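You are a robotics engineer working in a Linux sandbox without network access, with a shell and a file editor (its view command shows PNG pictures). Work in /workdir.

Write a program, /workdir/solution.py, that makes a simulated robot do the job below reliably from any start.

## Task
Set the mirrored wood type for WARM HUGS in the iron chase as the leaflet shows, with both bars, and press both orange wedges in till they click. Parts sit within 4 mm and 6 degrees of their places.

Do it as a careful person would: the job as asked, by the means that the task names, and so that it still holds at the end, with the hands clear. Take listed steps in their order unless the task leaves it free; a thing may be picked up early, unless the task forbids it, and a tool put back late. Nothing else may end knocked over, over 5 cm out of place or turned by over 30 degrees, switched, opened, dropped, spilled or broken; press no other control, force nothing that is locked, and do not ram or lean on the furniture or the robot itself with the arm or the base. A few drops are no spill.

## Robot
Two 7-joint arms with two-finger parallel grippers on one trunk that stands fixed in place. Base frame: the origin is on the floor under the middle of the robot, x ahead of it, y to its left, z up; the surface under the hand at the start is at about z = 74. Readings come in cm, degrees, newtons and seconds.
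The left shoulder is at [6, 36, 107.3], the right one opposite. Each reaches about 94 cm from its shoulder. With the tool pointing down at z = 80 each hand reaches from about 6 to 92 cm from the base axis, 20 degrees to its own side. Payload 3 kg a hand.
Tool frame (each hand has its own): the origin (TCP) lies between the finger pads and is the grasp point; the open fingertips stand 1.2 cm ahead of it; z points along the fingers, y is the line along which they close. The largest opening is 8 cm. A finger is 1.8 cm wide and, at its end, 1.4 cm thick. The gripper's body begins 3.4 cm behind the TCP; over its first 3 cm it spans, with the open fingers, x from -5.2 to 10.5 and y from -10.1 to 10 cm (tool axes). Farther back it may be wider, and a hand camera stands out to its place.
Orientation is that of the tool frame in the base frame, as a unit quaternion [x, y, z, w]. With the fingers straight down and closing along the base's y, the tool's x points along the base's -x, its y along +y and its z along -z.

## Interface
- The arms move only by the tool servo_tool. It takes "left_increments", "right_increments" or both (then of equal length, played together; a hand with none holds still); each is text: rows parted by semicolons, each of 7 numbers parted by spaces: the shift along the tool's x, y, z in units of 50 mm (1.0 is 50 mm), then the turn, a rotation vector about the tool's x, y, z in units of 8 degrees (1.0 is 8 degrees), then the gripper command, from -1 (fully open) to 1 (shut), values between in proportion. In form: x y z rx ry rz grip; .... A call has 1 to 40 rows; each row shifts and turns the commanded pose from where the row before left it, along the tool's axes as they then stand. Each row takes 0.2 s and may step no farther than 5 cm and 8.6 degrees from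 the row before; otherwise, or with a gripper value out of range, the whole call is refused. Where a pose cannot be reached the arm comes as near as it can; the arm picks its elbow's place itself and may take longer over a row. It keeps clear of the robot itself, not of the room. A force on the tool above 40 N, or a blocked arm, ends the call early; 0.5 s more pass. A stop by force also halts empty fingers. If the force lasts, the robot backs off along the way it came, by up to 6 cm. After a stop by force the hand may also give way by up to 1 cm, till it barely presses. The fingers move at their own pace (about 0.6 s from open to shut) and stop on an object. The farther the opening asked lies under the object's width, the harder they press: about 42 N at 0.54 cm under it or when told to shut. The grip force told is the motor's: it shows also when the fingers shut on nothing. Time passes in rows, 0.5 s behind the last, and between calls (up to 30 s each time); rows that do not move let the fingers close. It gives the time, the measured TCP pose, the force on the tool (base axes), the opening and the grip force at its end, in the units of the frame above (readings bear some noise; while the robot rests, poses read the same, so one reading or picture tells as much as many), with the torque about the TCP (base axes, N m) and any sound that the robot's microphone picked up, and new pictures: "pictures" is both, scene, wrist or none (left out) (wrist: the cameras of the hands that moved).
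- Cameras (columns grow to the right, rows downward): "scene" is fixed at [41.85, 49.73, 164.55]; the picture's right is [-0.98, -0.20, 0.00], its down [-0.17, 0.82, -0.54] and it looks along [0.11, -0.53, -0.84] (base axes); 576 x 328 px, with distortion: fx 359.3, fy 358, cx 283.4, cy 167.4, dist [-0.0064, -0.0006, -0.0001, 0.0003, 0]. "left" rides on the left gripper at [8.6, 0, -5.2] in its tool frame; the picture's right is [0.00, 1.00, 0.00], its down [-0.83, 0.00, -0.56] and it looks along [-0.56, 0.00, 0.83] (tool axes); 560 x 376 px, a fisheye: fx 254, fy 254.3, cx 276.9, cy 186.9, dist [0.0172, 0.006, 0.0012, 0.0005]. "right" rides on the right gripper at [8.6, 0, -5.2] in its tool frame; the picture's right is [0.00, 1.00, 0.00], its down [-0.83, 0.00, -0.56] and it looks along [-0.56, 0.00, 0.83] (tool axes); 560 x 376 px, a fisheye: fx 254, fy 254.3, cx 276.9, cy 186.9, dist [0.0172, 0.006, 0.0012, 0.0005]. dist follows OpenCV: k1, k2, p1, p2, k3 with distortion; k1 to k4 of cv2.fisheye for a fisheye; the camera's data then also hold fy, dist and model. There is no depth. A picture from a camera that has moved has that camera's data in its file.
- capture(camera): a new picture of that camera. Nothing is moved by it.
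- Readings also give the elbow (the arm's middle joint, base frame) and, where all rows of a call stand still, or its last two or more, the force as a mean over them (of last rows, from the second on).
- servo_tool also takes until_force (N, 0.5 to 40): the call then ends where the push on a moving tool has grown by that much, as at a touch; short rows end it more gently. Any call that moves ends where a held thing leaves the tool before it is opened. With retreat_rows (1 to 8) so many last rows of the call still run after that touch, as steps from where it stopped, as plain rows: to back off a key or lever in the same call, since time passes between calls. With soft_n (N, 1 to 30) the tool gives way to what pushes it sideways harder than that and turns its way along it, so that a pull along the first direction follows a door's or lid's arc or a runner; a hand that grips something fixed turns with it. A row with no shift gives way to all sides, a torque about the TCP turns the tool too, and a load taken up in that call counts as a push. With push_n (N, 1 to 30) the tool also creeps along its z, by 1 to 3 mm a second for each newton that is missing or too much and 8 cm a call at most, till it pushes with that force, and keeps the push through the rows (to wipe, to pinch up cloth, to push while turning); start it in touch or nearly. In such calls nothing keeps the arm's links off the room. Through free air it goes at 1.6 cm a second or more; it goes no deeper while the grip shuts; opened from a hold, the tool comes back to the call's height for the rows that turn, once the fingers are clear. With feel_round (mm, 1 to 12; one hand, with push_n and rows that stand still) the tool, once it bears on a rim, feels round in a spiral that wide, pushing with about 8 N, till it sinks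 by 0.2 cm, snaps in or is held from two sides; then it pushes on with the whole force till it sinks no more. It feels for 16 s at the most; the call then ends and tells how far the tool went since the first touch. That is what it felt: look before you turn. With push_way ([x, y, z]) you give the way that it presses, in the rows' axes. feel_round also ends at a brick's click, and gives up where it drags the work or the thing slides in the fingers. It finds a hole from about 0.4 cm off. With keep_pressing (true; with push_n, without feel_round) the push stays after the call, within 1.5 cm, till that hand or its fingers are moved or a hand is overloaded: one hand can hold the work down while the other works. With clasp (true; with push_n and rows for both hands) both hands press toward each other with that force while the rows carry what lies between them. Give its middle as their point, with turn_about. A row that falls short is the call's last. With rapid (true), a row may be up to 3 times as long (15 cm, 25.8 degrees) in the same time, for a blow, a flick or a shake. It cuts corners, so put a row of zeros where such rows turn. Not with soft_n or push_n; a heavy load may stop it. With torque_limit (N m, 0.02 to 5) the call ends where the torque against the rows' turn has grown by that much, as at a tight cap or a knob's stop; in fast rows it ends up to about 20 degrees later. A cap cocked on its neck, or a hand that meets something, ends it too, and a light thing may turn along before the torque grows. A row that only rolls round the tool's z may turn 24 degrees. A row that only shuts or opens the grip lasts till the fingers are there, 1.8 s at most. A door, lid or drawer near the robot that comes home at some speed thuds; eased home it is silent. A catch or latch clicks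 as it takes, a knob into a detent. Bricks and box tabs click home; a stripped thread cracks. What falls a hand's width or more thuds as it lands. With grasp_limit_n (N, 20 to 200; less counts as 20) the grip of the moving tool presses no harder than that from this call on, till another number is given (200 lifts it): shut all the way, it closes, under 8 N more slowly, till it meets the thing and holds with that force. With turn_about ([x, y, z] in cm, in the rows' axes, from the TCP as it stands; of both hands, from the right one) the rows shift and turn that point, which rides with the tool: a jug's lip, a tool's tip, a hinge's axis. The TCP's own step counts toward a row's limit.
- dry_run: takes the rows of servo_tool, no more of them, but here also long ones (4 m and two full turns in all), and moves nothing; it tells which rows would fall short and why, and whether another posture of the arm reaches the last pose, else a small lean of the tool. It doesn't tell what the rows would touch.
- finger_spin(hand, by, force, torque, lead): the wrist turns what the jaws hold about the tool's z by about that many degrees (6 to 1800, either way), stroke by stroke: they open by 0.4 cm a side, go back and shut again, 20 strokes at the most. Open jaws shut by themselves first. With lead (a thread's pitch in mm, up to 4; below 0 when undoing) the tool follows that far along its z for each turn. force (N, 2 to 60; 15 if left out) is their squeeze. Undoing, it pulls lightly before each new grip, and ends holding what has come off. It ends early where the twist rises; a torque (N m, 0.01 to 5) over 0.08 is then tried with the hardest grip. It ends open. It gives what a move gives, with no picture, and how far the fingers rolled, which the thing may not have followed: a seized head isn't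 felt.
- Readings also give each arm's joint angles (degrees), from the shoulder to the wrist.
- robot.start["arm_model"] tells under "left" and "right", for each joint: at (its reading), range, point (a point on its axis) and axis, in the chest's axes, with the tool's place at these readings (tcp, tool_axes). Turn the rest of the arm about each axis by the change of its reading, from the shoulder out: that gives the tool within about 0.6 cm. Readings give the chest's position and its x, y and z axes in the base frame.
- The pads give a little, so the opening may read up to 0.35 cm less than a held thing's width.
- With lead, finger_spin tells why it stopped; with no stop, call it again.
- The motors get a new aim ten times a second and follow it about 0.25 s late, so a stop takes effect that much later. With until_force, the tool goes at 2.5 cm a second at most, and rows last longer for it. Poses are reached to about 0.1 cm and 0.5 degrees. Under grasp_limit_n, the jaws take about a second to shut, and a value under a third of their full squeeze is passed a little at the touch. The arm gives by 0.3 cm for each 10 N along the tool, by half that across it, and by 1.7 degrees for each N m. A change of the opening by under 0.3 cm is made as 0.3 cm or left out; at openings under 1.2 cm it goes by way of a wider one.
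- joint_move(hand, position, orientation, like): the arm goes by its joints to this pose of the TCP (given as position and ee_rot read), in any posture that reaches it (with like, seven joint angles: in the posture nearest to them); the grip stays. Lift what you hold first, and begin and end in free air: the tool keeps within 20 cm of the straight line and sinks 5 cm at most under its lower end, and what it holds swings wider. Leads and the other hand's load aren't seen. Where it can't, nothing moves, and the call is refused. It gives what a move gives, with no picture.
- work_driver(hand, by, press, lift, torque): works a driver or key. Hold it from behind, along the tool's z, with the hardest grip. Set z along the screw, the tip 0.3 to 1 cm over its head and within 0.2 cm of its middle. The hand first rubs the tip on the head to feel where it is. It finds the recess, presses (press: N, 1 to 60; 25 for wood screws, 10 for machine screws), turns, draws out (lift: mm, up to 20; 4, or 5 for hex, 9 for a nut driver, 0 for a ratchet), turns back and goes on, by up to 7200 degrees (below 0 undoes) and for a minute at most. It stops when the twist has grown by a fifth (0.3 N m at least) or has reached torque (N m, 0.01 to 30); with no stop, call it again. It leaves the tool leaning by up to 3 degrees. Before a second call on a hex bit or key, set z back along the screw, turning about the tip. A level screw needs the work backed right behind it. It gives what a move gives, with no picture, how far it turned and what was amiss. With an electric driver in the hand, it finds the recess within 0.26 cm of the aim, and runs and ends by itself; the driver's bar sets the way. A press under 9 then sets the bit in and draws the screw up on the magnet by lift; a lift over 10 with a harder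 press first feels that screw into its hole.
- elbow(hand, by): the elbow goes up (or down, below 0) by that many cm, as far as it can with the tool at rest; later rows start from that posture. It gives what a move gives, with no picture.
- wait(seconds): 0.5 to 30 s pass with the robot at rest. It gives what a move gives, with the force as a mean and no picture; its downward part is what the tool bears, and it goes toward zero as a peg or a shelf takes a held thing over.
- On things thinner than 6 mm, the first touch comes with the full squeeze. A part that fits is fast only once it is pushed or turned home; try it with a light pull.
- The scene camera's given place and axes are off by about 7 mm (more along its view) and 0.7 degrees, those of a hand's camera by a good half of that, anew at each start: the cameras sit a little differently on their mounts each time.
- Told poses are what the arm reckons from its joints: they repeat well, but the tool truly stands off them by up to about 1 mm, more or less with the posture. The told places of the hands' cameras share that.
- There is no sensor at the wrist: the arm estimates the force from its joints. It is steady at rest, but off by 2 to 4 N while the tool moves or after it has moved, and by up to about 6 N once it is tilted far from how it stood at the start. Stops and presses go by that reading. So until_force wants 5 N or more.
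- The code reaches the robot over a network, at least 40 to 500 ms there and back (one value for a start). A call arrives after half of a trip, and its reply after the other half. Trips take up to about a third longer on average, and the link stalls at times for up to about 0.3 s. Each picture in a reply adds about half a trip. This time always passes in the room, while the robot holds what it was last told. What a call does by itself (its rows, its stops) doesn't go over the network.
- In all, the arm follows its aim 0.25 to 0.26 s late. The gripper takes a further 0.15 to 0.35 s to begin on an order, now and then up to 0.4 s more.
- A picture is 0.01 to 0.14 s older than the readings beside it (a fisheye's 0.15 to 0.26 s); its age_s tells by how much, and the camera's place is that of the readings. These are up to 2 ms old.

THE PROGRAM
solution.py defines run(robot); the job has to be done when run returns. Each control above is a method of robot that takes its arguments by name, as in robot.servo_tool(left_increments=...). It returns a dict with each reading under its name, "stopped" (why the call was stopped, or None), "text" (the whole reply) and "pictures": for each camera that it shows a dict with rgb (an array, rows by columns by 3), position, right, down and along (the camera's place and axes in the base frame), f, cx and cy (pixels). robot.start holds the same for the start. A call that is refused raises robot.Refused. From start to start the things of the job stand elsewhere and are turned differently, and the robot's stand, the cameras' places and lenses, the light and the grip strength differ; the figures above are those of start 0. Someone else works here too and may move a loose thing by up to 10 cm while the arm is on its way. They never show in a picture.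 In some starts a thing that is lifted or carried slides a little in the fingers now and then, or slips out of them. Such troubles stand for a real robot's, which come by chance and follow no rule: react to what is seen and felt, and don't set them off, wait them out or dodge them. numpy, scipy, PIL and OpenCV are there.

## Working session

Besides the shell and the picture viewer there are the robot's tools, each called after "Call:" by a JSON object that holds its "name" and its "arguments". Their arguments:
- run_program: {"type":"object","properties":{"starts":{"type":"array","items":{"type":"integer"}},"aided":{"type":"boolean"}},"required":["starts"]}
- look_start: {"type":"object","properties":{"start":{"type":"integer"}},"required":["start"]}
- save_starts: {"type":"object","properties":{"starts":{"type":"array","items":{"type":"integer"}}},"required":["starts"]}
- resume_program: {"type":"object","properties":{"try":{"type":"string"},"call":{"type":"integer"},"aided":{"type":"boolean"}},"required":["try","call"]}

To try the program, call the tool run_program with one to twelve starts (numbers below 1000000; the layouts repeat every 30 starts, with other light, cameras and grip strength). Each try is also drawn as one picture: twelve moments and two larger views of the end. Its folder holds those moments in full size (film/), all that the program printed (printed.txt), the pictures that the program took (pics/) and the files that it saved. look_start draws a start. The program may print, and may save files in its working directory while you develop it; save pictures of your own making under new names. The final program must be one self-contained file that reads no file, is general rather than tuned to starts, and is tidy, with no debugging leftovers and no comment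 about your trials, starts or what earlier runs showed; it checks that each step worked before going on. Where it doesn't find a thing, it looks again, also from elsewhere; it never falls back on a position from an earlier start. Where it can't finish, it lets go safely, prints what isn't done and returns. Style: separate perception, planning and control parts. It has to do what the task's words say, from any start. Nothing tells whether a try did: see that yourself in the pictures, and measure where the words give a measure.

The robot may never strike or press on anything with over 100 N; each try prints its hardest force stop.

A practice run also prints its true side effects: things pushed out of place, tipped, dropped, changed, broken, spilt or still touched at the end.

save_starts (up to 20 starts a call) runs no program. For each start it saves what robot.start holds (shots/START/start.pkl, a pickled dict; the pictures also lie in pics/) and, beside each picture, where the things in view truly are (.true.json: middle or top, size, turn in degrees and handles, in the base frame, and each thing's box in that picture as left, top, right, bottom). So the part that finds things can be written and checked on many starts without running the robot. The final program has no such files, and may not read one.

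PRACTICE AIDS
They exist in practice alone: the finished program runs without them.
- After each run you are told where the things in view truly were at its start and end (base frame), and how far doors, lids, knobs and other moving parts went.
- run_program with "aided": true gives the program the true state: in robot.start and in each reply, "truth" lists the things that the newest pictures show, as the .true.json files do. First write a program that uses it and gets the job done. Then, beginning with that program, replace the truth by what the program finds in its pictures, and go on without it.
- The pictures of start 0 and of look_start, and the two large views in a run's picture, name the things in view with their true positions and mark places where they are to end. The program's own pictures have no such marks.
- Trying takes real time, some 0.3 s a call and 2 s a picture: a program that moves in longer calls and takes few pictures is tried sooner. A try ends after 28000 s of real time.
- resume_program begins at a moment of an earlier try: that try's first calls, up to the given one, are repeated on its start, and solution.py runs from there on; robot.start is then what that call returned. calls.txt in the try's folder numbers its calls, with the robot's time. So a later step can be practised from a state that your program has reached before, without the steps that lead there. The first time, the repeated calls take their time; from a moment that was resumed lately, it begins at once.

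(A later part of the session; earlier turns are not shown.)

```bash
        if sighting.score > 0.45 and not any(sighting.overlaps(other) for other in kept):
            sighting.detail = float(view.detail(sighting.pose.p))
            sighting = examine(view, bench, sighting, known) if sighting.detail > CLOSE else sighting
            kept += [sighting] * (sighting.score > LEAST_SCORE[sighting.shape.kind])
    return kept


def measure_held(view, bench, shape, held):
    """The held part's pose in the tool's axes, where it may have slid or pivoted, and its likeness."""
    prior = Prior(view.tool @ held, (0.4, 0.04, 0.3), (0.5, 8, 0.5), view.tool.R)
    slides = [(0, 0, 0), (0, 0.5, 0), (0.7, 0, 0), (-0.7, 0, 0), (0, 0, 15), (0, 0, -15)]
    best = (0, held)
    for x, z, pivot in slides:
        start = view.tool @ Pose((x, 0, z), turn(Y, pivot)) @ held
        pose, support = fit_part(view, shape, prior, [], (14, 9, 5, 3, 2, 2), start)
        best = min(best, (likeness(view, shape, pose, support), view.tool.inverse() @ pose), key=by_score)
        if best[0] > 0.9:
            break
    return best


'''
s=s.replace("FAR, CLOSE = 4.5, 11.0\n","FAR, CLOSE = 4.5, 11.0\nLEAST_SCORE = {\"block\": 0.62, \"wedge\": 0.55, \"bar\": 0.45}\n")
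s=s.replace("def measure_held(view, bench, shape, held):","def measure_held(view, shape, held):")
open(p,'w').write(s)

p='/workdir/src/30_view.py'; s=open(p).read()
a=s.index('def fit_part'); b=s.index('def chase_edges')
s=s[:a]+'''def fit_part(view, shape, prior, solids, reaches=(8, 5, 3, 2, 2), start=None):
    def gather(pose, reach):
        relief = shape.solids_at(pose)[1:]
        found = [find_edges(view, pose, shape.edges, reach, solids + relief, PART_PAINTS[shape.colour])]
        if shape.loops and pose.R[:, 2] @ unit(view.pose.p - pose.p) > 0.3:
            found.append(find_edges(view, pose, shape.outline, reach, solids))
        return found
    return fit(gather, prior, reaches, start)


'''+s[b:]
open(p,'w').write(s)
E
cat > src/33_bench.py <<'E'
# --- What is known of the bench ----------------------------------------------

class Bench:
    """The fixtures, the parts that are set (in the chase's axes) and the loose ones."""

    def __init__(self, table, board, chase, leaflet):
        self.table, self.board, self.chase, self.leaflet = table, board, chase, leaflet
        self.form, self.sightings, self.in_hand = {}, [], None

    @property
    def height(self):
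        return top_of(self.table)

    def leaflet_floor(self):
        """The part of the table that the leaflet stands on."""
        foot = self.leaflet.pose @ (self.leaflet.size * (-0.5, 0, 0.5))
        side = LEAFLET_SIZE[0] / 2 + 1
        frame = Pose(foot, turn(Z, heading(self.leaflet.pose.R[:, 1]) - 90))
        return span((-0.5, 25), (-side, side), (0, 1)).moved(frame)

    def chase_solids(self):
        return [box.moved(self.chase) for box in CHASE_SOLIDS]

    def form_solids(self, without=None):
        return [box for name, pose in self.form.items() if name != without
                for box in SHAPES[name].solids_at(self.chase @ pose)]

    def things(self, without=None):
        """All that stands on the table, with margins for how well it is known."""
        boxes = [self.leaflet.grown(1.0), *self.chase_solids(), *self.form_solids(without)]
        for sighting in self.sightings:
            if without is None or sighting.name != without:
                margin = 0.1 if sighting.detail > CLOSE else 0.5
                boxes += [box.grown((margin, margin, 0.1)) for box in sighting.solids()]
        return boxes

    def obstacles(self, without=None):
        return [self.table, self.board.grown((0.3, 0.3, 0)), *self.things(without)]

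    def ground(self, point):
        """The height of the level surface under a point."""
        levels = (self.board, self.chase_solids()[0])
        return max([self.height] + [top_of(box) for box in levels if box.covers(point, 0.3)])

    def uneven(self, points, radius):
        """Whether something at these points could lean on the chase or the board's edge."""
        at_edge = self.board.covers(points, radius).any() and not self.board.covers(points, -radius).all()
        return at_edge or self.chase_solids()[0].covers(points, radius).any()

    def headroom(self, shape, pose):
        """How far a part is above whatever would bear it."""
        points = pose @ np.vstack([shape.vertices, shape.edges[:, :3]])
        floor = np.full(len(points), self.height)
        for box in (self.board, *self.chase_solids(), *self.form_solids()):
            under = box.covers(points, -0.1) & (points[:, 2] > top_of(box) - 0.7)
            floor = np.where(under, np.maximum(floor, top_of(box)), floor)
        return float((points[:, 2] - floor).min())

    def sighting(self, name):
        return next((s for s in self.sightings if s.name == name), None)

    def forget(self, name):
        self.form.pop(name, None)
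        self.sightings = [s for s in self.sightings if s.name != name]

    def expect(self, name, pose):
        """Notes where a part has probably come to lie."""
        self.forget(name)
        self.sightings.append(Sighting({SHAPES[name]: [(0.9, pose)]}))
        self.sightings[-1].name = name

    def seat(self, name, pose):
        """Counts the part as set if it lies flat at its place; its neighbours close what gap is left."""
        place = PLACES[name]
        local = SHAPES[name].twin_near(self.chase.inverse() @ pose, place.R)
        slack = (0.4, 0.4, 0.25) if name in WEDGES else (0.7, 0.7, 0.25)
        seated = (np.abs(local.p - place.p) < slack).all() and misturn(local.R, place.R) < 7
        if seated:
            self.forget(name)
            self.form[name] = local
        return seated

    def notice(self, view, sought=None):
        """Takes in what a picture shows; the sought part has to be found in it anew."""
        names = [name for name in PLACES if name not in self.form and name != self.in_hand]
        before = {s.name: s.pose.p for s in self.sightings}
        self.sightings = [s for s in self.sightings if not (sought and s.name == sought) and not gone(view, s)]
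        standing = {s.name for s in self.sightings if not s.fallen()}
        missing = [BLOCKS[name] for name in names if name in BLOCKS and name not in standing]
        for new in sight_parts(view, self, list(dict.fromkeys(SHAPES[name] for name in names)), missing):
            rivals = [old for old in self.sightings if old.overlaps(new)]
            if all(old.worth() < 1.15 * new.worth() for old in rivals):
                self.sightings = [old for old in self.sightings if old not in rivals] + [new]
        self.hand_out(names, before)

    def hand_out(self, names, before):
        """Gives each name to one sighting; between equals, to the one nearest to where it was."""
        merit = np.zeros((len(names), len(self.sightings)))
        for j, sighting in enumerate(self.sightings):
            sighting.name = None
            for i, name in enumerate(names):
                if SHAPES[name] in sighting.guesses:
                    away = np.linalg.norm(sighting.pose.p - before.get(name, self.chase @ PLACES[name].p))
                    merit[i, j] = sighting.guesses[SHAPES[name]][0][0] - 0.2 * sighting.fallen() + 0.02 / (1 + away)
        for i, j in zip(*linear_sum_assignment(merit, maximize=True)):
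            if merit[i, j] > 0:
                self.sightings[j].name = names[i]

    def track_chase(self, view):
        """Measures the chase anew, as it is loose; false if the picture does not show it there."""
        hiding = self.form_solids() + view.load
        chase, support = fit_chase(view, self.chase, hiding)
        note("chase", chase.p - self.chase.p, heading(chase.R[:, 0]), support)  #dbg
        if support > 0.35:
            self.chase = chase
        return support > 0.35


def gone(view, sighting):
    """Whether the picture plainly shows that a part is no longer where it was seen."""
    middle = sighting.pose.p
    if view.detail(middle) < FAR + 1 or not in_full_view(view, middle, 2.5):
        return False
    points = sighting.pose @ (sighting.shape.vertices * 0.3)
    return read(view.paint(*PART_PAINTS[sighting.shape.colour]), view.project(points)[None]).mean() < 0.1


E
cat > src/40_plan.py <<'E'
# =============================================================================
# Planning
# =============================================================================

DOWN = np.diag([-1.0, 1.0, -1.0])
SHOULDER, WRIST = vec(6, 36, 107.3), 20.7
WIDEST = 8.0
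TRAVEL_HEIGHT, CARRY_HEIGHT = 9.0, 7.0
TIP_FROM, TIP_TO = 50, -34
HANDOVER_OFFSET = 5.8


def upright(yaw):
    """The tool pointing down, with its camera looking along this heading."""
    return turn(Z, yaw) @ DOWN


def lean_and_yaw(R):
    lean = unit(np.cross(-Z, R[:, 2])) * angle_between(-Z, R[:, 2])
    return lean, heading(-(turn(lean, 1).T @ R)[:, 0])


class Reach:
    """What one arm can get at."""

    def __init__(self, side):
        self.side, self.sign = side, 1 if side == "left" else -1
        self.shoulder = SHOULDER * (1, self.sign, 1)
        self.park = Pose((40, 42 * self.sign, 100), upright(-20 * self.sign))

    def easy_yaw(self, place):
        return heading(place - self.shoulder) - 45 * self.sign

    def yaw(self, pose):
        """The tool's yaw as the wrist's range counts it."""
        easy = self.easy_yaw(pose.p)
        return easy + wrap(lean_and_yaw(pose.R)[1] - easy)

    def strain(self, pose):
        """How awkward a pose is for the arm; infinite where it is out of reach."""
        stretch = np.linalg.norm(pose @ (-WRIST * Z) - self.shoulder)
        twist = abs(self.yaw(pose) - self.easy_yaw(pose.p))
        across = -self.sign * pose.p[1]
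        if stretch > 78.5 or twist > 148 or across > 20:
            return np.inf
        return max(0, stretch - 73) / 2 + max(0, twist - 110) / 10 + max(0, across) / 5

    def path(self, poses, step, swing=8.4):
        """The poses with others between them, at most a step and a swing apart."""
        path = poses[:1]
        for a, b in zip(poses, poses[1:]):
            first, last = (np.r_[pose.p, lean_and_yaw(pose.R)[0], self.yaw(pose)] for pose in (a, b))
            change = last - first
            rows = max(np.linalg.norm(change[:3]) / step, (np.linalg.norm(change[3:6]) + abs(change[6])) / swing)
            for state in np.linspace(first, last, int(np.ceil(rows - 1e-6)) + 1)[1:]:
                path.append(Pose(state[:3], turn(state[3:6], 1) @ upright(state[6])))
        return path


REACHES = [Reach("left"), Reach("right")]


def plan_route(bench, reach, start, goal, opening, load):
    """Up, across and down again, higher or nearer to the robot where something is in the way."""
    moving = [box.grown(0.4) for box in finger_solids(opening) + HAND_BODY + load]
    obstacles = bench.obstacles()
    for lift, retreat in sorted(itertools.product((0, 3, 8), (0, 6, 12, 20)), key=sum):
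        height = bench.height + (CARRY_HEIGHT if load else TRAVEL_HEIGHT) + lift
        ends = [pose.at_height(max(pose.p[2], height)) for pose in (start, goal)]
        limit = max(start.p[0], goal.p[0]) - retreat
        way = [ends[0], *(pose.shifted(min(0, limit - pose.p[0]) * X) for pose in ends), ends[1]]
        if all(gap([box.moved(pose) for box in moving], obstacles) > -0.3 for pose in reach.path(way, 2.5)[1:-1]):
            return way + [goal]
    return None


def plan_surveys(bench):
    """Views from above that together show all of the table where parts can lie."""
    middle = bench.board.pose.at_height(bench.height)
    return [(reach, middle @ Pose((x, y * reach.sign, z), upright(yaw * reach.sign)))
            for reach in REACHES
            for x, y, z, yaw in ((-14, 12, 19, 0), (-14, 34, 19, 0), (8, 38, 20, 0), (8, 14, 21, 0))]


def plan_calibration(bench, reach):
    """Views of the chase from several sides and heights."""
    middle = bench.chase @ (RAIL * Z)
    away = (middle - reach.shoulder) * (1, 1, 0)
    middle = middle - unit(away) * max(0, np.linalg.norm(away) - 74)
    views = []
    for yaw, ahead, aside, height, pitch in ((0, 0, 0, 11, 0), (0, -5, 0, 9, -22), (-90, 0, -7, 11, 0),
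                                             (-90, 0, 0, 17, 0), (-165, 0, 0, 10, 0), (-90, 2, 7, 9, 0),
                                             (-90, 0, 0, 5.5, 0)):
        R = upright(yaw * reach.sign)
        views.append(Pose(middle + R @ vec(-ahead, aside * reach.sign, -height), R @ turn(Y, pitch)))
    return [pose for pose in views if reach.strain(pose) < np.inf]


def plan_looks(bench, shape, point, pick):
    """Close views of a part, first those from where the hand goes on to take it."""
    obstacles, looks = bench.obstacles(), []
    for reach in REACHES:
        sideways = unit(np.cross(point - reach.shoulder, Z))
        wanted = lean_and_yaw(pick.tool.R)[1] if pick else reach.easy_yaw(point)
        for lean, swing in itertools.product((0, 15, 30), range(-180, 180, 30)):
            R = turn(sideways, lean) @ upright(wanted + swing)
            pose = Pose(point - (9.5 if shape.kind == "bar" else 6.5) * R[:, 2], R)
            cost = reach.strain(pose) + lean / 8 + abs(swing) / 30 + 8 * (bool(pick) and pick.reach is not reach)
            looks.append((cost, reach, pose))
    for cost, reach, pose in sorted(looks, key=lambda look: look[0]):
        if cost < np.inf and gap(hand_solids(pose, WIDEST), obstacles) > 0.5:
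            yield reach, pose


# --- Taking a part -----------------------------------------------------------

class Pick:
    """A grasp and what it is for: to set the part, tip it up, roll it over or just move it."""

    def __init__(self, reach, purpose, tool, pose, width, cost):
        self.reach, self.purpose, self.tool, self.width = reach, purpose, tool, width
        self.held = tool.inverse() @ pose
        self.cost = cost + reach.strain(tool)
        self.opening = None


def grasp(shape, pose, closing, overlap, pitch=0, along=0, skew=0):
    """The tool over the part's upper face, with the fingertips this far down its sides."""
    axis = np.abs(pose.R[2]).argmax()
    up = pose.R[:, axis] * np.sign(pose.R[2, axis])
    level = turn(up, skew) @ np.column_stack([np.cross(up, closing), closing, -up])
    R = level @ turn(Y, pitch)
    tips = pose.p + up * (shape.size[axis] / 2 - overlap) + level[:, 0] * along
    return Pose(tips - TIP * R[:, 2], R)


def setting_axes(reach, name):
    """The part's axes in the tool's while it is set."""
    return upright(0 if name in WEDGES else -90 * reach.sign).T @ PLACES[name].R


def list_picks(bench, reach, name, pose):
    shape = SHAPES[name]
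    standing = shape.twin_near(pose, turn(Z, heading(pose.R[:, 0]))).R[2, 2] > 0.7
    axes = [axis for axis in range(3) if axis != np.abs(pose.R[2]).argmax() and shape.size[axis] < 6
            and (shape.kind, axis) not in (("wedge", 1), ("wedge", 2))]
    for axis, sign in itertools.product(axes, (1, -1)):
        closing, width = sign * pose.R[:, axis], shape.size[axis]
        if shape.loops and axis == 2:
            width += RELIEF

        def pick(purpose, cost, *args, **options):
            return Pick(reach, purpose, grasp(shape, pose, closing, *args, **options), pose, width, cost)

        if standing:
            direct = pick("set", 0, 0.8 if name in FIRST_ROW else 0.65)
            direct.held = shape.twin_near(direct.held, setting_axes(reach, name))
            if misturn(direct.held.R, setting_axes(reach, name)) < 1:
                direct.cost += reach.strain(bench.chase @ PLACES[name] @ direct.held.inverse())
                yield direct
        elif shape.kind == "bar":
            yield pick("roll", 0, 0.75, along=HANDOVER_OFFSET)
        elif axis != 2:
            tip = pick("tip", 0, 0.55 if shape.kind == "wedge" else 0.8, TIP_FROM)
            foot_to_robot = pose.R[0, 2] > 0.7 or pose.R[2, 2] < -0.7
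            if foot_to_robot and abs(lean_and_yaw(tip.tool.R)[1]) < 30:
                yield tip
        for (overlap, a), (pitch, b), (skew, c) in itertools.product(
                ((0.9, 0), (0.6, 3)), ((0, 0), (15, 3), (-15, 3), (30, 6), (-30, 6)), ((0, 0), (20, 20), (-20, 20))):
            yield pick("move", 50 + a + b + c, overlap, pitch, skew=skew)


def plan_picks(bench, name, pose, purposes=("set", "tip", "roll", "move")):
    """The grasps that the hand has room for, the most useful first."""
    obstacles = bench.obstacles(without=name)
    picks = [pick for reach in REACHES for pick in list_picks(bench, reach, name, pose)
             if pick.purpose in purposes and pick.cost < np.inf]
    for pick in sorted(picks, key=lambda p: p.cost):
        for spare in (1.8, 0.8):
            pick.opening = pick.width + spare + 1.5 * (pick.cost > 70)
            if gap(hand_solids(pick.tool, pick.opening), obstacles) > 0.05:
                yield pick
                break


# --- Putting a part down on the board ----------------------------------------

def plan_stopovers(bench, reach, name, held, tool, purpose, fussy):
    """Tool poses that leave the held part on a free spot, and how it will lie there.

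    If fussy, only those from which the next grasp gets the part nearer to being set.
    """
    shape = SHAPES[name]
    if purpose == "tip":
        foot = -held.R[:, 2]
        pitch = -np.degrees(np.arctan2(foot[0], foot[2]))
        turns = [DOWN @ turn(Y, TIP_TO if abs(pitch) > 70 else max(TIP_TO, pitch))]
    else:
        level = shape.levelled(tool.R @ held.R) @ held.R.T
        square = turn(Z, -lean_and_yaw(level)[1]) @ level
        turns = [turn(Z, yaw) @ square for yaw in range(0, 360, 30)]
        turns.sort(key=lambda R: abs(reach.yaw(Pose(tool.p, R)) - reach.yaw(tool)))
    spots = grid_on(bench.board.pose, bench.board.size[:2] / 2 - 4, 0.5).reshape(-1, 3)
    costs = np.linalg.norm(spots - tool.p, axis=1) + 0.7 * np.linalg.norm(spots - bench.chase @ (-12 * X), axis=1)
    things, obstacles = bench.things(), bench.obstacles()
    opening = float(np.abs(held.R[1]) @ shape.size) + 0.8
    for spot in spots[np.argsort(costs)]:
        if gap([Box(Pose(spot + Z), (5, 5, 2))], things) < 0:
            continue
        for R in turns:
            pose = shape.resting(spot, R @ held.R, top_of(bench.board))
            lying = shape.resting(spot, shape.levelled(pose.R), top_of(bench.board))
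            goal = pose @ held.inverse()
            if (reach.strain(goal) > 4 or not bench.board.covers(pose @ shape.vertices, -1.5).all()
                    or gap(shape.solids_at(pose), things) < 1.5 or gap(hand_solids(goal, opening), things) < 0.5):
                continue
            goal = goal.shifted(max(0, 0.2 - gap(hand_solids(goal, opening), obstacles)) * Z)
            onward = plan_picks(bench, name, lying, ("set", "tip", "roll"))
            if not fussy or any(pick.cost < 5 for pick in onward):
                yield goal, lying


# --- Setting a part in the chase ---------------------------------------------

def plan_setting(bench, reach, name, held, attempt):
    """The tool's way from over the chase until the part is home; each leg is to lower or to push.

    The fingers have no room between the rows, so the part is let go from as low as they can get.
    """
    shape, place = SHAPES[name], PLACES[name]
    head, left = ((place @ shape.vertices)[:, i].max() for i in (0, 1))
    back = side = 0.0
    for other, pose in bench.form.items():
        near, far = (f(pose @ SHAPES[other].vertices, axis=0) for f in (np.min, np.max))
        if PLACES[other].p[0] > place.p[0] + 0.5 and near[1] < left + 1 and far[1] > left - shape.size[0] - 1:
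            back = max(back, head - near[0])
        elif abs(PLACES[other].p[0] - place.p[0]) < 0.5 and PLACES[other].p[1] > place.p[1]:
            side = max(side, left - near[1])

    def tool(x, y, z, pitch=0):
        return bench.chase @ Pose(place.p + (x, y, z), turn(X, pitch) @ place.R) @ held.inverse()

    if shape.kind == "block":
        back, side = back + 0.25 + 0.1 * attempt, side + 0.25 + 0.1 * attempt
        low = [(-back, -side), (0.1, 0.1)]
    elif shape.kind == "bar":
        back = back + 0.22 + 0.1 * attempt
        low = [(-back, 0), (0.08, 0)]
    else:
        low = [(-0.1, (0, 0.13, -0.13, 0.25, -0.25)[attempt])]
    opening, obstacles = float(np.abs(held.R[1]) @ shape.size) + 0.5, bench.chase_solids() + bench.form_solids()
    drop = next((z for z in np.arange(0.12, 2.5, 0.05)
                 if all(gap(hand_solids(tool(x, y, z), opening), obstacles) > 0.17 for x, y in low)), 2.5)
    if shape.kind == "wedge":
        return [("lower", tool(*low[0], 2.2)), ("lower", tool(*low[0], drop))]
    if shape.kind == "bar":
        s, drop = reach.sign, drop + 0.08
        pitch = -s * np.degrees(np.arcsin(np.clip((drop - RAIL + 0.45) / (BAR[0] / 2), 0.06, 0.14)))
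        return [("lower", tool(-back, -0.3 * s, 3.2, pitch)), ("lower", tool(-back, -0.3 * s, drop, pitch)),
                ("push", tool(-back, 0.2 * s, drop, pitch)), ("push", tool(0.08, 0.17 * s, drop, pitch))]
    if left - shape.size[0] - side > 0.15 - INNER[1]:
        return [("lower", tool(-back, -side, 2.8)), ("lower", tool(-back, -side, drop)),
                ("push", tool(0.1, 0.1, drop))]
    over, home = max(drop, RAIL + 0.3), 0.13 + 0.07 * attempt
    return [("lower", tool(-back, -side, 2.8)), ("lower", tool(-back, -side, over)),
            ("push", tool(-back, home, over)), ("lower", tool(-back, home - 0.03, drop)),
            ("push", tool(0.1, 0.08, drop))]


def plan_handover(bench, giver, taker, held):
    """Tool poses in which one hand shows a bar and the other takes it by its other two faces."""
    shape = BARS["reglet"]
    giving = Pose((46, HANDOVER_OFFSET * giver.sign, bench.height + 16), turn(Y, 45) @ upright(-90 * giver.sign))
    R = turn(Y, -45) @ upright(-90 * taker.sign)
    bar = shape.twin_near(giving @ held, R @ UPSIDE_DOWN)
    R = bar.R @ UPSIDE_DOWN
    taking = Pose(bar @ vec(HANDOVER_OFFSET, 0, BAR[2] / 2 - 0.9 + TIP), R)
    return giving, taking, taking.inverse() @ bar


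E
cat > src/50_control.py <<'E'
# =============================================================================
# Control
# =============================================================================

class Setback(Exception):
    """A step did not go as planned; the job lets go safely, looks again and tries anew."""


class Arm:
    """One arm.  The robot takes steps from its commanded pose, which is followed here as the aim."""

    def __init__(self, robot, reach, sounds):
        self.robot, self.reach, self.side, self.sounds = robot, reach, reach.side, sounds
        self.camera = Camera()
        self.asked, self.held_width, self.load = WIDEST, None, []
        self.take_in(robot.start)
        self.aim, self.doubt = self.pose, 0.02 ** 2

    def take_in(self, reply):
        rotation = Rotation.from_quat(reply[self.side + "_ee_rot"]).as_matrix()
        self.pose = Pose(reply[self.side + "_position"], rotation)
        self.force = np.array(reply[self.side + "_ft_force"], float)
        self.opening = reply[self.side + "_gripper_width"]
        self.sounds += [sound for sound in ("snap", "pop") for _ in range(str(reply.get("heard")).count(sound))]

    def rows(self, poses):
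        steps = [a.inverse() @ b for a, b in zip(poses, poses[1:])]
        grip = float(np.clip(1 - 2 * self.asked / WIDEST, -1, 1))
        rows = [(*step.p / 5, *turn_vector(step.R) / 8, grip) for step in steps]
        return {self.side + "_increments": "; ".join(" ".join(f"{v:.6f}" for v in row) for row in rows)}

    def play(self, poses, **options):
        """Runs the rows through these poses and gives the last reply."""
        for first in range(0, len(poses) - 1, 40):
            part = poses[first:first + 41]
            reply = self.robot.servo_tool(**self.rows(part), **options)
            self.take_in(reply)
            self.aim = part[-1]
            self.doubt += (0.003 * np.linalg.norm(part[-1].p - part[0].p)) ** 2
            log_reply(self, reply, part, options)  #dbg
            if reply["stopped"]:
                self.aim, self.doubt = self.pose, 0.05 ** 2
                if "as was asked" in reply["stopped"]:
                    self.aim = min(self.reach.path(part, 0.01), key=lambda pose: np.linalg.norm(pose.p - self.pose.p))
                    break
                raise Setback(reply["stopped"])
        if self.held_width and abs(self.opening - self.held_width) > 0.35:
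            raise Setback("the part has slipped")
        return reply

    def move(self, *way, step=4.5):
        """Through free air, where the measured pose tells what the commanded one is."""
        poses = self.reach.path([self.aim, *way], step)
        self.play(poses + poses[-1:] * (len(poses) == 1))
        error = self.pose.p - self.aim.p
        if np.linalg.norm(error) > 0.4 or misturn(self.pose.R, self.aim.R) > 2:
            self.aim, self.doubt = self.pose, 0.05 ** 2
            if np.linalg.norm(error) > 2.5:
                raise Setback("the arm fell short")
            return
        gain = self.doubt / (self.doubt + 0.045 ** 2)
        self.aim, self.doubt = self.aim.shifted(gain * error), self.doubt * (1 - gain)

    def push(self, goal, step):
        """In touch with something, which holds the tool off its aim."""
        poses = self.reach.path([self.aim, goal], step)
        self.play(poses + poses[-1:])

    def feel(self, goal, step=0.3, force=8):
        """Goes until it meets something; gives how far short of the goal that is."""
        poses = self.reach.path([self.aim, goal], step)
        reply = self.play(poses + poses[-1:] * (len(poses) == 1), until_force=force)
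        return float(np.linalg.norm(self.pose.p - goal.p)) if reply["stopped"] else 0.0

    def grip(self, opening):
        self.asked = opening
        self.play([self.aim] * 2)

    def clasp(self, width, tolerance):
        """Shuts on a part of this width; false if there is none between the fingers."""
        self.grip(width - 0.8)
        found = -0.35 < self.opening - width < tolerance
        self.held_width = self.opening if found else None
        return found

    def release(self, spare):
        width, self.held_width, self.load = self.held_width or self.opening, None, []
        self.grip(width + spare)

    def look(self):
        reply = self.play([self.aim] * 2, pictures="wrist")
        picture = reply["pictures"].get(self.side) or self.robot.capture(camera=self.side)["pictures"][self.side]
        log_view(self, picture, reply)  #dbg
        load = [box.moved(self.pose) for box in self.load]
        return View(picture, self.camera, self.pose, hand_solids(self.pose, self.opening), load)

    def can_follow(self, way):
        poses = self.reach.path([self.aim, *way], 20, 30)
        reply = self.robot.dry_run(**self.rows((poses + poses[-1:])[:41]))
        note("dry", self.side, way[-1].p, reply["text"][:160]) if "fall short" in reply["text"] else None  #dbg
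        return self.side + " hand would fall short" not in reply


E
cat > src/60_job.py <<'E'
# =============================================================================
# The job
# =============================================================================

TRIES_PER_PART = 14
HARDEST_PRESS = 33


class Job:
    def __init__(self, robot):
        self.sounds = []
        self.arms = {reach.side: Arm(robot, reach, self.sounds) for reach in REACHES}
        self.bench = self.arm = self.held = None

    # --- Getting about ---

    def use(self, reach):
        """Makes this the working arm; the other one gets out of the way."""
        if self.arm and self.arm.reach is not reach:
            self.park()
        self.arm = self.arms[reach.side]
        return self.arm

    def route(self, arm, goal):
        return plan_route(self.bench, arm.reach, arm.aim, goal, max(arm.asked, arm.opening), arm.load)

    def travel(self, goal, arm=None):
        arm = arm or self.arm
        way = self.route(arm, goal)
        if not way:
            raise Setback("there is no clear way")
        arm.move(*way, step=3.0 if arm.load else 4.5)

    def reachable(self, reach, goal, *onward):
        arm = self.arms[reach.side]
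        way = self.route(arm, goal)
        return bool(way) and arm.can_follow([*way, *onward])

    def park(self, arm=None):
        arm = arm or self.arm
        self.travel(arm.reach.park, arm)

    def look_from(self, reach, pose):
        arm = self.use(reach)
        arm.asked = WIDEST
        self.travel(pose)
        return arm.look()

    # --- Learning the bench ---

    def first_look(self):
        """Finds the board, the chase and the leaflet from high up."""
        views = []
        for places in (((40, 22, 98), (60, 22, 103)), ((36, 16, 106), (54, 16, 108)), ((48, 34, 104),)):
            for arm in self.arms.values():
                arm.move(arm.reach.park)
            for arm in self.arms.values():
                for x, y, z in places:
                    arm.move(Pose((x, y * arm.reach.sign, z), upright(0)))
                    views.append(arm.look())
                arm.move(arm.reach.park)
            self.bench = find_bench(views, TABLE_HEIGHT)
            if self.bench:
                return views
        raise Setback("the board, the chase or the leaflet is not to be seen")

    def calibrate(self, reach, touch):
        """Learns how the camera sits from views of the chase, whose height is felt."""
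        bench = self.bench
        views = [self.look_from(reach, pose) for pose in plan_calibration(bench, reach)]
        if touch:
            bench.chase, _ = calibrate(views, bench.chase, 0.3)
            spot = Pose(bench.chase @ vec(0, 2 * reach.sign, TIP), upright(-90 * reach.sign))
            self.arm.asked = 3.0
            self.travel(spot.shifted(1.5 * Z))
            if not self.arm.feel(spot.shifted(-1.5 * Z), step=0.15, force=6):
                raise Setback("the chase's bed is not to be felt")
            bench.chase = bench.chase.at_height(self.arm.pose.p[2] - TIP - 0.02)
            self.arm.move(spot.shifted(5 * Z))
        chase, support = calibrate(views, bench.chase, 0.01)
        note("calibrated", reach.side, chase.p, support, self.arm.camera.mount.p, turn_vector(self.arm.camera.mount.R))  #dbg
        if support < 0.4:
            raise Setback("the views of the chase do not agree")
        bench.chase = chase

    def prepare(self):
        views = self.first_look()
        nearer = sorted(REACHES, key=lambda reach: np.linalg.norm(self.bench.chase.p - reach.shoulder))
        for reach in nearer:
            self.calibrate(reach, touch=reach is nearer[0])
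        surveys = sorted(plan_surveys(self.bench), key=lambda survey: survey[0] is nearer[0])
        views += [self.look_from(*survey) for survey in surveys]
        chase = self.bench.chase
        self.bench = find_bench(views, chase.p[2] - BED - BOARD) or self.bench
        self.bench.chase = chase
        for view in views:
            self.bench.notice(view)
        log_bench(self.bench)  #dbg

    def search(self, name, near):
        """Looks over the table until the part shows, first round where it was."""
        for reach, pose in sorted(plan_surveys(self.bench), key=lambda s: np.linalg.norm(s[1].p - near)):
            for shift in (0, 7):
                self.bench.notice(self.look_from(reach, pose.shifted(shift * (Z + Y * reach.sign) * 0.5)))
                if self.bench.sighting(name):
                    return
        raise Setback(f"the {name} is not to be seen")

    def find_chase_again(self):
        """After it has been moved: looks from higher up."""
        arm, bench = self.arm, self.bench
        self.travel(Pose(bench.chase @ vec(-6, 0, 20), upright(0)))
        view = arm.look()
        bench.chase = find_chase([view], bench.board) or bench.chase
        if not bench.track_chase(view):
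            raise Setback("the chase is not to be seen")

    def locate(self, name, again):
        """The part's pose as a close view shows it; after a setback, a view from another side."""
        bench, shape = self.bench, SHAPES[name]
        near = bench.chase.p
        for _ in range(4):
            if not bench.sighting(name):
                self.search(name, near)
            pose = bench.sighting(name).guesses[shape][0][1]
            near, pick = pose.p, next(plan_picks(bench, name, pose), None)
            looks = (look for look in plan_looks(bench, shape, near, pick) if self.reachable(*look))
            choices = list(itertools.islice(looks, 1 + again % 4))
            if not choices:
                raise Setback(f"there is no close view of the {name}")
            earlier = bench.sightings[:]
            view = self.look_from(*choices[-1])
            bench.notice(view, sought=name)
            found = bench.sighting(name)
            log_sighting(name, found)  #dbg
            if found and found not in earlier and found.detail > CLOSE + 2:
                return found.guesses[shape][0][1]
        raise Setback(f"the {name} is not to be made out")

    # --- Handling a part ---

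    def take(self, name, pick):
        arm = self.use(pick.reach)
        arm.asked = pick.opening
        self.travel(pick.tool.shifted(2.2 * Z))
        if arm.feel(pick.tool, step=0.4) > 0.25:
            raise Setback(f"the fingers met something at the {name}")
        if not arm.clasp(pick.width, 1.5 if pick.purpose == "move" else 0.2):
            raise Setback(f"the fingers missed the {name}")
        self.bench.forget(name)
        self.hold(name, arm.pose.inverse() @ pick.tool @ pick.held)
        arm.move(arm.aim.at_height(self.bench.height + CARRY_HEIGHT), step=1.5)

    def hold(self, name, held):
        self.bench.in_hand, self.held = name, held
        self.arm.load = SHAPES[name].solids_at(held)

    def let_go(self, spare, lying):
        """Opens the fingers and lifts the hand off the part, which is expected to lie so."""
        arm, name = self.arm, self.bench.in_hand
        self.bench.in_hand = None
        self.bench.expect(name, lying)
        arm.release(spare)
        arm.move(arm.aim.shifted(1.5 * Z), arm.aim.at_height(max(arm.aim.p[2] + 2, lying.p[2] + 5.5)), step=1.0)

    def check_hold(self, view):
        """Measures how the part sits between the fingers; false if that is not to be made out."""
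        name = self.bench.in_hand
        score, held = measure_held(view, SHAPES[name], self.held)
        log_hold(self, name, score, held)  #dbg
        if score > LEAST_SCORE[SHAPES[name].kind]:
            self.hold(name, held)
            view.load = SHAPES[name].solids_at(view.tool @ held)
        return score > LEAST_SCORE[SHAPES[name].kind]

    def put_down(self, purpose="move"):
        """Leaves the held part on a free spot of the board."""
        arm, name = self.arm, self.bench.in_hand
        self.check_hold(arm.look())
        stops = itertools.chain.from_iterable(
            itertools.islice(plan_stopovers(self.bench, arm.reach, name, self.held, arm.aim, purpose, fussy), 8)
            for fussy in (True, False))
        goal, lying = next((stop for stop in stops if self.reachable(arm.reach, stop[0])), (None, None))
        if goal is None:
            raise Setback(f"there is no room for the {name}")
        self.travel(goal.shifted(2.5 * Z))
        arm.feel(goal.shifted(-0.05 * Z), step=0.25, force=6)
        self.let_go(0.8, lying)

    def roll_over(self):
        """A bar that lies on its side is passed to the other hand, which holds it upright."""
        giver, name = self.arm, self.bench.in_hand
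        taker = next(arm for arm in self.arms.values() if arm is not giver)
        self.travel(plan_handover(self.bench, giver.reach, taker.reach, self.held)[0])
        self.check_hold(giver.look())
        _, taking, held = plan_handover(self.bench, giver.reach, taker.reach, self.held)
        ready = taking @ Pose((2, 0, -5))
        try:
            taker.asked = BAR[1] + 2.4
            taker.move(ready.shifted(15 * taker.reach.sign * Y), ready)
            taker.move(taking @ Pose((0, 0, -2.5)), step=1.5)
            if taker.feel(taking, step=0.4) > 0.25 or not taker.clasp(BAR[1], 0.25):
                raise Setback(f"the other hand missed the {name}")
            giver.release(2.0)
            self.arm, giver, taker = taker, taker, giver
            self.hold(name, held)
        finally:
            taker.release(2.0)
            clear = taker.aim @ Pose((0, 0, -5))
            taker.move(clear, clear.shifted(15 * taker.reach.sign * Y), taker.reach.park, step=3.0)
        self.travel(Pose(giver.aim.p - 5 * Z, upright(-90 * giver.reach.sign)))
        self.put_down()

    def set_in_chase(self):
        arm, bench, name = self.arm, self.bench, self.bench.in_hand
        wanted = setting_axes(arm.reach, name)
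        for attempt in range(5 if name in WEDGES else 3):
            above = plan_setting(bench, arm.reach, name, self.held, attempt)[0][1]
            self.travel(Pose(above.p, bench.chase.R @ PLACES[name].R @ wanted.T).at_height(bench.height + CARRY_HEIGHT))
            view = arm.look()
            tips = self.held.inverse() @ (TIP * Z) if self.check_hold(view) else None
            if (tips is None or misturn(self.held.R, wanted) > 9 or np.abs(tips[:2]).max() > 0.55
                    or not 0.2 < SHAPES[name].size[2] / 2 - tips[2] < 1.2):
                raise Setback(f"the {name} sits badly in the fingers")
            if not bench.track_chase(view):
                self.find_chase_again()
                continue
            if self.bring_home(plan_setting(bench, arm.reach, name, self.held, attempt)):
                self.let_go(0.5, bench.chase @ PLACES[name])
                return self.check_setting(name)
            arm.move(arm.aim.at_height(bench.height + CARRY_HEIGHT), step=1.0)
        raise Setback(f"the {name} does not go in")

    def bring_home(self, legs):
        """False if the part lands on something on its way down."""
        arm = self.arm
        arm.move(legs[0][1], step=1.0)
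        for kind, goal in legs[1:]:
            if kind == "push":
                arm.push(goal, step=0.1)
            elif arm.feel(goal, step=0.25) > 0.3:
                return False
        if legs[-1][0] == "push":
            arm.push(Pose(arm.pose.p, arm.aim.R), step=0.1)
        return True

    def check_setting(self, name):
        """Looks whether the part just let go lies at its place."""
        arm, bench, shape = self.arm, self.bench, SHAPES[name]
        arm.asked = WIDEST
        arm.move(arm.aim.shifted((4 if shape.kind == "bar" else 1) * Z))
        view = arm.look()
        bench.track_chase(view)
        score, pose = measure(view, bench, shape, bench.chase @ PLACES[name], bench.form_solids())
        log_setting(bench, name, score, pose)  #dbg
        if score > LEAST_SCORE[shape.kind] + 0.1:
            bench.seat(name, pose)

    def advance(self, name, again):
        """Takes the part one step on: into the chase, or to where and how it can be set from."""
        pose = self.locate(name, again)
        if self.bench.seat(name, pose):
            return
        for pick in itertools.islice(plan_picks(self.bench, name, pose), 12):
            home = self.bench.chase @ PLACES[name] @ pick.held.inverse()
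            onward = [pose.shifted(5 * Z) for pose in (pick.tool, home)] + [home] if pick.purpose == "set" else []
            if self.reachable(pick.reach, pick.tool, *onward):
                break
        else:
            raise Setback(f"there is no way to take the {name}")
        note("PICK", name, pick.reach.side, pick.purpose, pick.tool.p, lean_and_yaw(pick.tool.R), pick.cost)  #dbg
        self.take(name, pick)
        if pick.purpose == "set":
            self.set_in_chase()
        elif pick.purpose == "roll":
            self.roll_over()
        else:
            self.put_down(pick.purpose)

    def recover(self):
        """Gets the hand empty and clear."""
        arm, bench, name = self.arm, self.bench, self.bench.in_hand
        if name and arm.opening > arm.asked + 0.3:
            arm.held_width = arm.opening
            try:
                return self.put_down()
            except Setback:
                if arm.opening > arm.asked + 0.3:
                    arm.held_width = None
                    arm.feel(arm.aim.at_height(bench.height + TIP + 0.3), step=0.4, force=6)
        if bench.in_hand:
            pose = arm.pose @ self.held
            self.let_go(1.0, SHAPES[name].resting(pose.p, SHAPES[name].levelled(pose.R), bench.ground(pose.p)))
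        else:
            arm.release(0.6)
            arm.move(arm.aim.at_height(max(arm.aim.p[2], bench.height + TRAVEL_HEIGHT)), step=1.5)

    def set_parts(self, names, tries):
        """Sets the parts in this order."""
        setbacks = 0
        while name := next((name for name in names if name not in self.bench.form), None):
            tries[name] += 1
            if tries[name] > TRIES_PER_PART:
                raise Setback(f"the {name} could not be set")
            try:
                self.advance(name, setbacks)
                setbacks = 0
            except Setback as setback:
                print(f"{name}: {setback}")
                note("SETBACK", name, setback)  #dbg
                setbacks += 1
                self.recover()

    def inspect(self):
        """Looks over the form from above; a part that is not at its place counts as loose again."""
        bench = self.bench
        reach = min(REACHES, key=lambda reach: np.linalg.norm(bench.chase.p - reach.shoulder))
        view = self.look_from(reach, Pose(bench.chase @ vec(3, 0, 12), upright(0)))
        bench.track_chase(view)
        for name in [name for name in bench.form if name not in BARS]:
            score, pose = measure(view, bench, SHAPES[name], bench.chase @ bench.form[name], bench.form_solids(name))
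            log_setting(bench, name, score, pose)  #dbg
            if score < LEAST_SCORE[SHAPES[name].kind] or not bench.seat(name, pose):
                bench.expect(name, pose)

    def press(self, name):
        """Presses the wedge with the shut fingers, a little harder each time, until it clicks."""
        bench = self.bench
        head = Pose(bench.chase @ (bench.form[name].p + (WEDGE.size[2] / 2 + TIP) * Z - 0.1 * X),
                    bench.chase.R @ upright(0))
        arm = self.use(min(REACHES, key=lambda reach: reach.strain(head) + 2 * (reach is not self.arm.reach)))
        arm.asked = 0.0
        self.travel(head.shifted(1.5 * Z))
        arm.move(head.shifted(0.4 * Z), step=0.5)
        rest, heard = arm.force[2], self.sounds.count("snap")
        while (self.sounds.count("snap") == heard and arm.force[2] - rest < HARDEST_PRESS
               and arm.aim.p[2] > head.p[2] - 1.6):
            arm.push(arm.aim.shifted(-0.08 * Z), step=0.1)
        note("PRESSED", name, arm.force, arm.pose.p - head.p, self.sounds)  #dbg
        arm.push(head.shifted(0.3 * Z), step=0.04)
        arm.move(head.shifted(4 * Z), step=1.0)

    def clicked(self):
        return self.sounds.count("snap") - self.sounds.count("pop")

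    def work(self):
        self.prepare()
        tries = dict.fromkeys(PLACES, 0)
        for names in (list(PLACES)[:-len(WEDGES)], list(PLACES)):
            while not all(name in self.bench.form for name in names):
                self.set_parts(names, tries)
                self.inspect()
        for name in WEDGES * 3:
            if self.clicked() < len(WEDGES):
                self.press(name)
        self.inspect()

    def undone(self):
        form = self.bench.form if self.bench else {}
        jobs = [f"the {name} is not set" for name in PLACES if name not in form]
        return jobs + ["the wedges have not both clicked"] * (self.clicked() < len(WEDGES))

    def finish(self):
        if self.bench and self.arm:
            self.recover()
            self.park()


def run(robot):
    job = Job(robot)
    for step in (job.work, job.finish):
        try:
            step()
        except (Setback, robot.Refused) as trouble:
            print("Stopped:", trouble)
    print("Not done: " + "; ".join(job.undone()) if job.undone() else "The form is set and locked.")
E
cat > src/45_debug.py <<'E'
import pickle, time
LOG = {"n": 0, "clock": 0, "truth": []}
np.set_printoptions(suppress=True, linewidth=250, precision=2)
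TRUE_NAMES = {'heart': 'heart block', 'snowflake': 'snowflake block', 'fir': 'fir block', 'reglet': 'brown reglet bar', 'foot stick': 'blue foot stick', 'left wedge': 'orange quoin wedge', 'right wedge': 'orange quoin wedge', **{c: f'letter {c.lower()} block' for c in 'MRAWSGUH'}}
def note(*a):
    def f(v):
        if isinstance(v, (float, np.floating)): return '%.2f' % v
        if isinstance(v, tuple): return '(' + ' '.join(f(x) for x in v) + ')'
        return str(v)
    with open('log.txt', 'a') as o: o.write('%6.1f ' % LOG['clock'] + ' '.join(f(v) for v in a) + '\n')
def log_reply(arm, reply, part, options):
    LOG['clock'] = reply['clock']
    if reply.get('truth'): LOG['truth'] = reply['truth']
    note('   .', arm.side[0], part[-1].p, arm.pose.p - part[-1].p, '%.1f' % misturn(arm.pose.R, part[-1].R), 'F', arm.force, 'w', arm.opening, options.get('until_force', ''), (reply['stopped'] or '')[:110], reply.get('heard') or '', [l[:150] for l in reply['text'].split('\n') if 'short' in l] or '')
def log_view(arm, picture, reply):
    LOG['n'] += 1; m = arm.camera.mount
    pickle.dump((picture, arm.pose.p, arm.pose.R, reply.get('truth'), arm.opening, (m.p, m.R), LOG.get('state') and LOG['state']()), open('v%03d_%s.pkl' % (LOG['n'], arm.side), 'wb'))
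    note('view', LOG['n'], arm.side)
def true_of(name, p):
    found = [t for t in LOG['truth'] if t['name'] == TRUE_NAMES[name]]
    return min(found, key=lambda t: np.linalg.norm(p - t['centre'])) if found else None
def versus(name, pose):
    t = true_of(name, pose.p)
    if not t: return ''
    lift = 0.1 if name in BLOCKS else 0
    return 'vs truth %s yaw %.1f tilt %.0f/%d' % (pose.p + lift * Z - t['centre'], wrap(heading(pose.R[:, 0]) - t['yaw'], 360 / min(2, len(SHAPES[name].twins))), angle_between(pose.R[:, 2], Z), t['tilt'])
def log_bench(bench):
    def state():
        box = lambda b: (b.pose.p, b.pose.R, b.size)
        return dict(table=box(bench.table), board=box(bench.board), leaflet=box(bench.leaflet), chase=(bench.chase.p, bench.chase.R), form={n: (p.p, p.R) for n, p in bench.form.items()}, hand=bench.in_hand,
                    loose=[(s.name, [n for n in SHAPES if SHAPES[n] is s.shape][0], s.pose.p, s.pose.R, s.score, s.detail) for s in bench.sightings])
    LOG['state'] = state
    note('BENCH', bench.board.pose.p, bench.board.size, bench.chase.p, [(s.name, round(float(s.score), 2)) for s in bench.sightings])
def log_sighting(name, s):
    if s is None: return note('SIGHT', name, 'none')
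    score, pose = s.guesses[SHAPES[name]][0]
    note('SIGHT', name, score, s.detail, pose.p, heading(pose.R[:, 0]), angle_between(pose.R[:, 2], Z), versus(name, pose), [round(float(g[0]), 2) for gs in s.guesses.values() for g in gs][:5])
def log_hold(job, name, score, held):
    note('HOLD', name, score, held.p - job.held.p, turn_vector(held.R @ job.held.R.T), versus(name, job.arm.pose @ held))
def log_setting(bench, name, score, pose):
    local = SHAPES[name].twin_near(bench.chase.inverse() @ pose, PLACES[name].R)
    note('SET', name, score, local.p - PLACES[name].p, turn_vector(local.R @ PLACES[name].R.T), versus(name, pose))


E
python - <<'E'
p='/workdir/src/30_view.py'; s=open(p).read()
s=s.replace('''    """One picture of a hand's fisheye camera, with the hands as they stood."""

    def __init__(self, picture, camera, tool, hands):
        self.lens, self.camera, self.tool, self.hands = picture, camera, tool, hands
''','''    """One picture of a hand's fisheye camera, with the hand and its load as they stood."""

    def __init__(self, picture, camera, tool, hand, load=()):
        self.lens, self.camera, self.tool, self.hand, self.load = picture, camera, tool, hand, list(load)
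''').replace("(*self.hands, *solids)","(*self.hand, *solids)").replace("neither by a hand","neither by the hand").replace("without the hands and","without the hand and")
open(p,'w').write(s)
p='/workdir/src/33_bench.py'; s=open(p).read()
s=s.replace('''def gone(view''','''def find_bench(views, height):
    board = find_board(views, height + BOARD)
    chase = board and find_chase(views, board)
    leaflet = board and find_leaflet(sorted(views, key=lambda view: -view.tool.p[2])[:4], board)
    return Bench(find_table(views, board), board, chase, leaflet) if chase and leaflet else None


def gone(view''')
open(p,'w').write(s)
p='/workdir/src/20_kit.py'; s=open(p).read()
s=s.replace("RAIL, BED, BOARD = 1.2, 0.4, 0.6\n","RAIL, BED, BOARD = 1.2, 0.4, 0.6\nTABLE_HEIGHT = 74.0  # roughly, until it has been felt\n")
open(p,'w').write(s)
E
cat > dev/build.py <<'E'
import glob,sys
final=len(sys.argv)>1
t=''.join(open(f).read() for f in sorted(glob.glob('/workdir/src/*.py')) if not (final and 'debug' in f))
if final: t=''.join(l for l in t.splitlines(True) if '#dbg' not in l)
compile(t,'solution','exec'); open('/workdir/solution.py','w').write(t); print(len(t.splitlines()),'lines')
E
python dev/build.py && sed -i "s/v=View(pic,cams\[side\],tool,hand_solids(tool,op))/v=View(pic,cams[side],tool,hand_solids(tool,op))/" dev/lib.py && cat > dev/t_plan.py <<'E'
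exec(open('/workdir/dev/lib.py').read())
os.chdir('/workdir')
for s in [int(a) for a in sys.argv[1:]] or (0,2,4,5,9,11,16,17,22,24,25,29):
    cams,V,B=getbench(s); t0=time.time()
    for v in V: B.notice(v)
    print('START',s,'%.1fs'%(time.time()-t0),'missing',[n for n in PLACES if not B.sighting(n)],'extra',[(x.shape.kind,x.pose.p,round(x.score,2)) for x in B.sightings if not x.name]); line=''
    for n in PLACES:
        if not B.sighting(n): continue
        pose=B.sighting(n).guesses[SHAPES[n]][0][1]; t0=time.time(); line+=' | '+n+':'
        for k in range(4):
            pk=next(plan_picks(B,n,pose),None); lk=next(plan_looks(B,SHAPES[n],pose.p,pk),None)
            if not lk: line+=' NOLOOK'
            if not pk: line+=' NONE'; break
            line+=' %s%s%.0f'%(pk.reach.side[0].upper(),pk.purpose,pk.cost); B.forget(n)
            if not plan_route(B,pk.reach,pk.reach.park,pk.tool,pk.opening,[]): line+=' NOROUTE'
            if pk.purpose=='set': L=plan_setting(B,pk.reach,n,pk.held,0); break
            if pk.purpose=='roll': break
            st=next(plan_stopovers(B,pk.reach,n,pk.held,pk.tool,pk.purpose,True),None)
            if not st: line+=' NOSTOP'; break
            pose=st[1]
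        B.form[n]=PLACES[n]; dt=time.time()-t0
        if dt>3: line+=' (%.0fs)'%dt
    print(line)
E
python dev/t_plan.py 0 2 4 2>&1 | tail -30
```

```text
1927 lines
Traceback (most recent call last):
  File "/workdir/dev/t_plan.py", line 5, in <module>
    for v in V: B.notice(v)
                ~~~~~~~~^^^
  File "/workdir/src/33_bench.py", line 90, in notice
    for new in sight_parts(view, self, list(dict.fromkeys(SHAPES[name] for name in names)), missing):
               ~~~~~~~~~~~^^^^^^^^^^^^^^^^^^^^^^^^^^^^^^^^^^^^^^^^^^^^^^^^^^^^^^^^^^^^^^^^^^^^^^^^^^
  File "/workdir/src/32_parts.py", line 222, in sight_parts
    kept += [sighting] * (sighting.score > LEAST_SCORE[sighting.shape.kind])
            ~~~~~~~~~~~^~~~~~~~~~~~~~~~~~~~~~~~~~~~~~~~~~~~~~~~~~~~~~~~~~~~~
TypeError: can't multiply sequence by non-int of type 'numpy.bool'
```

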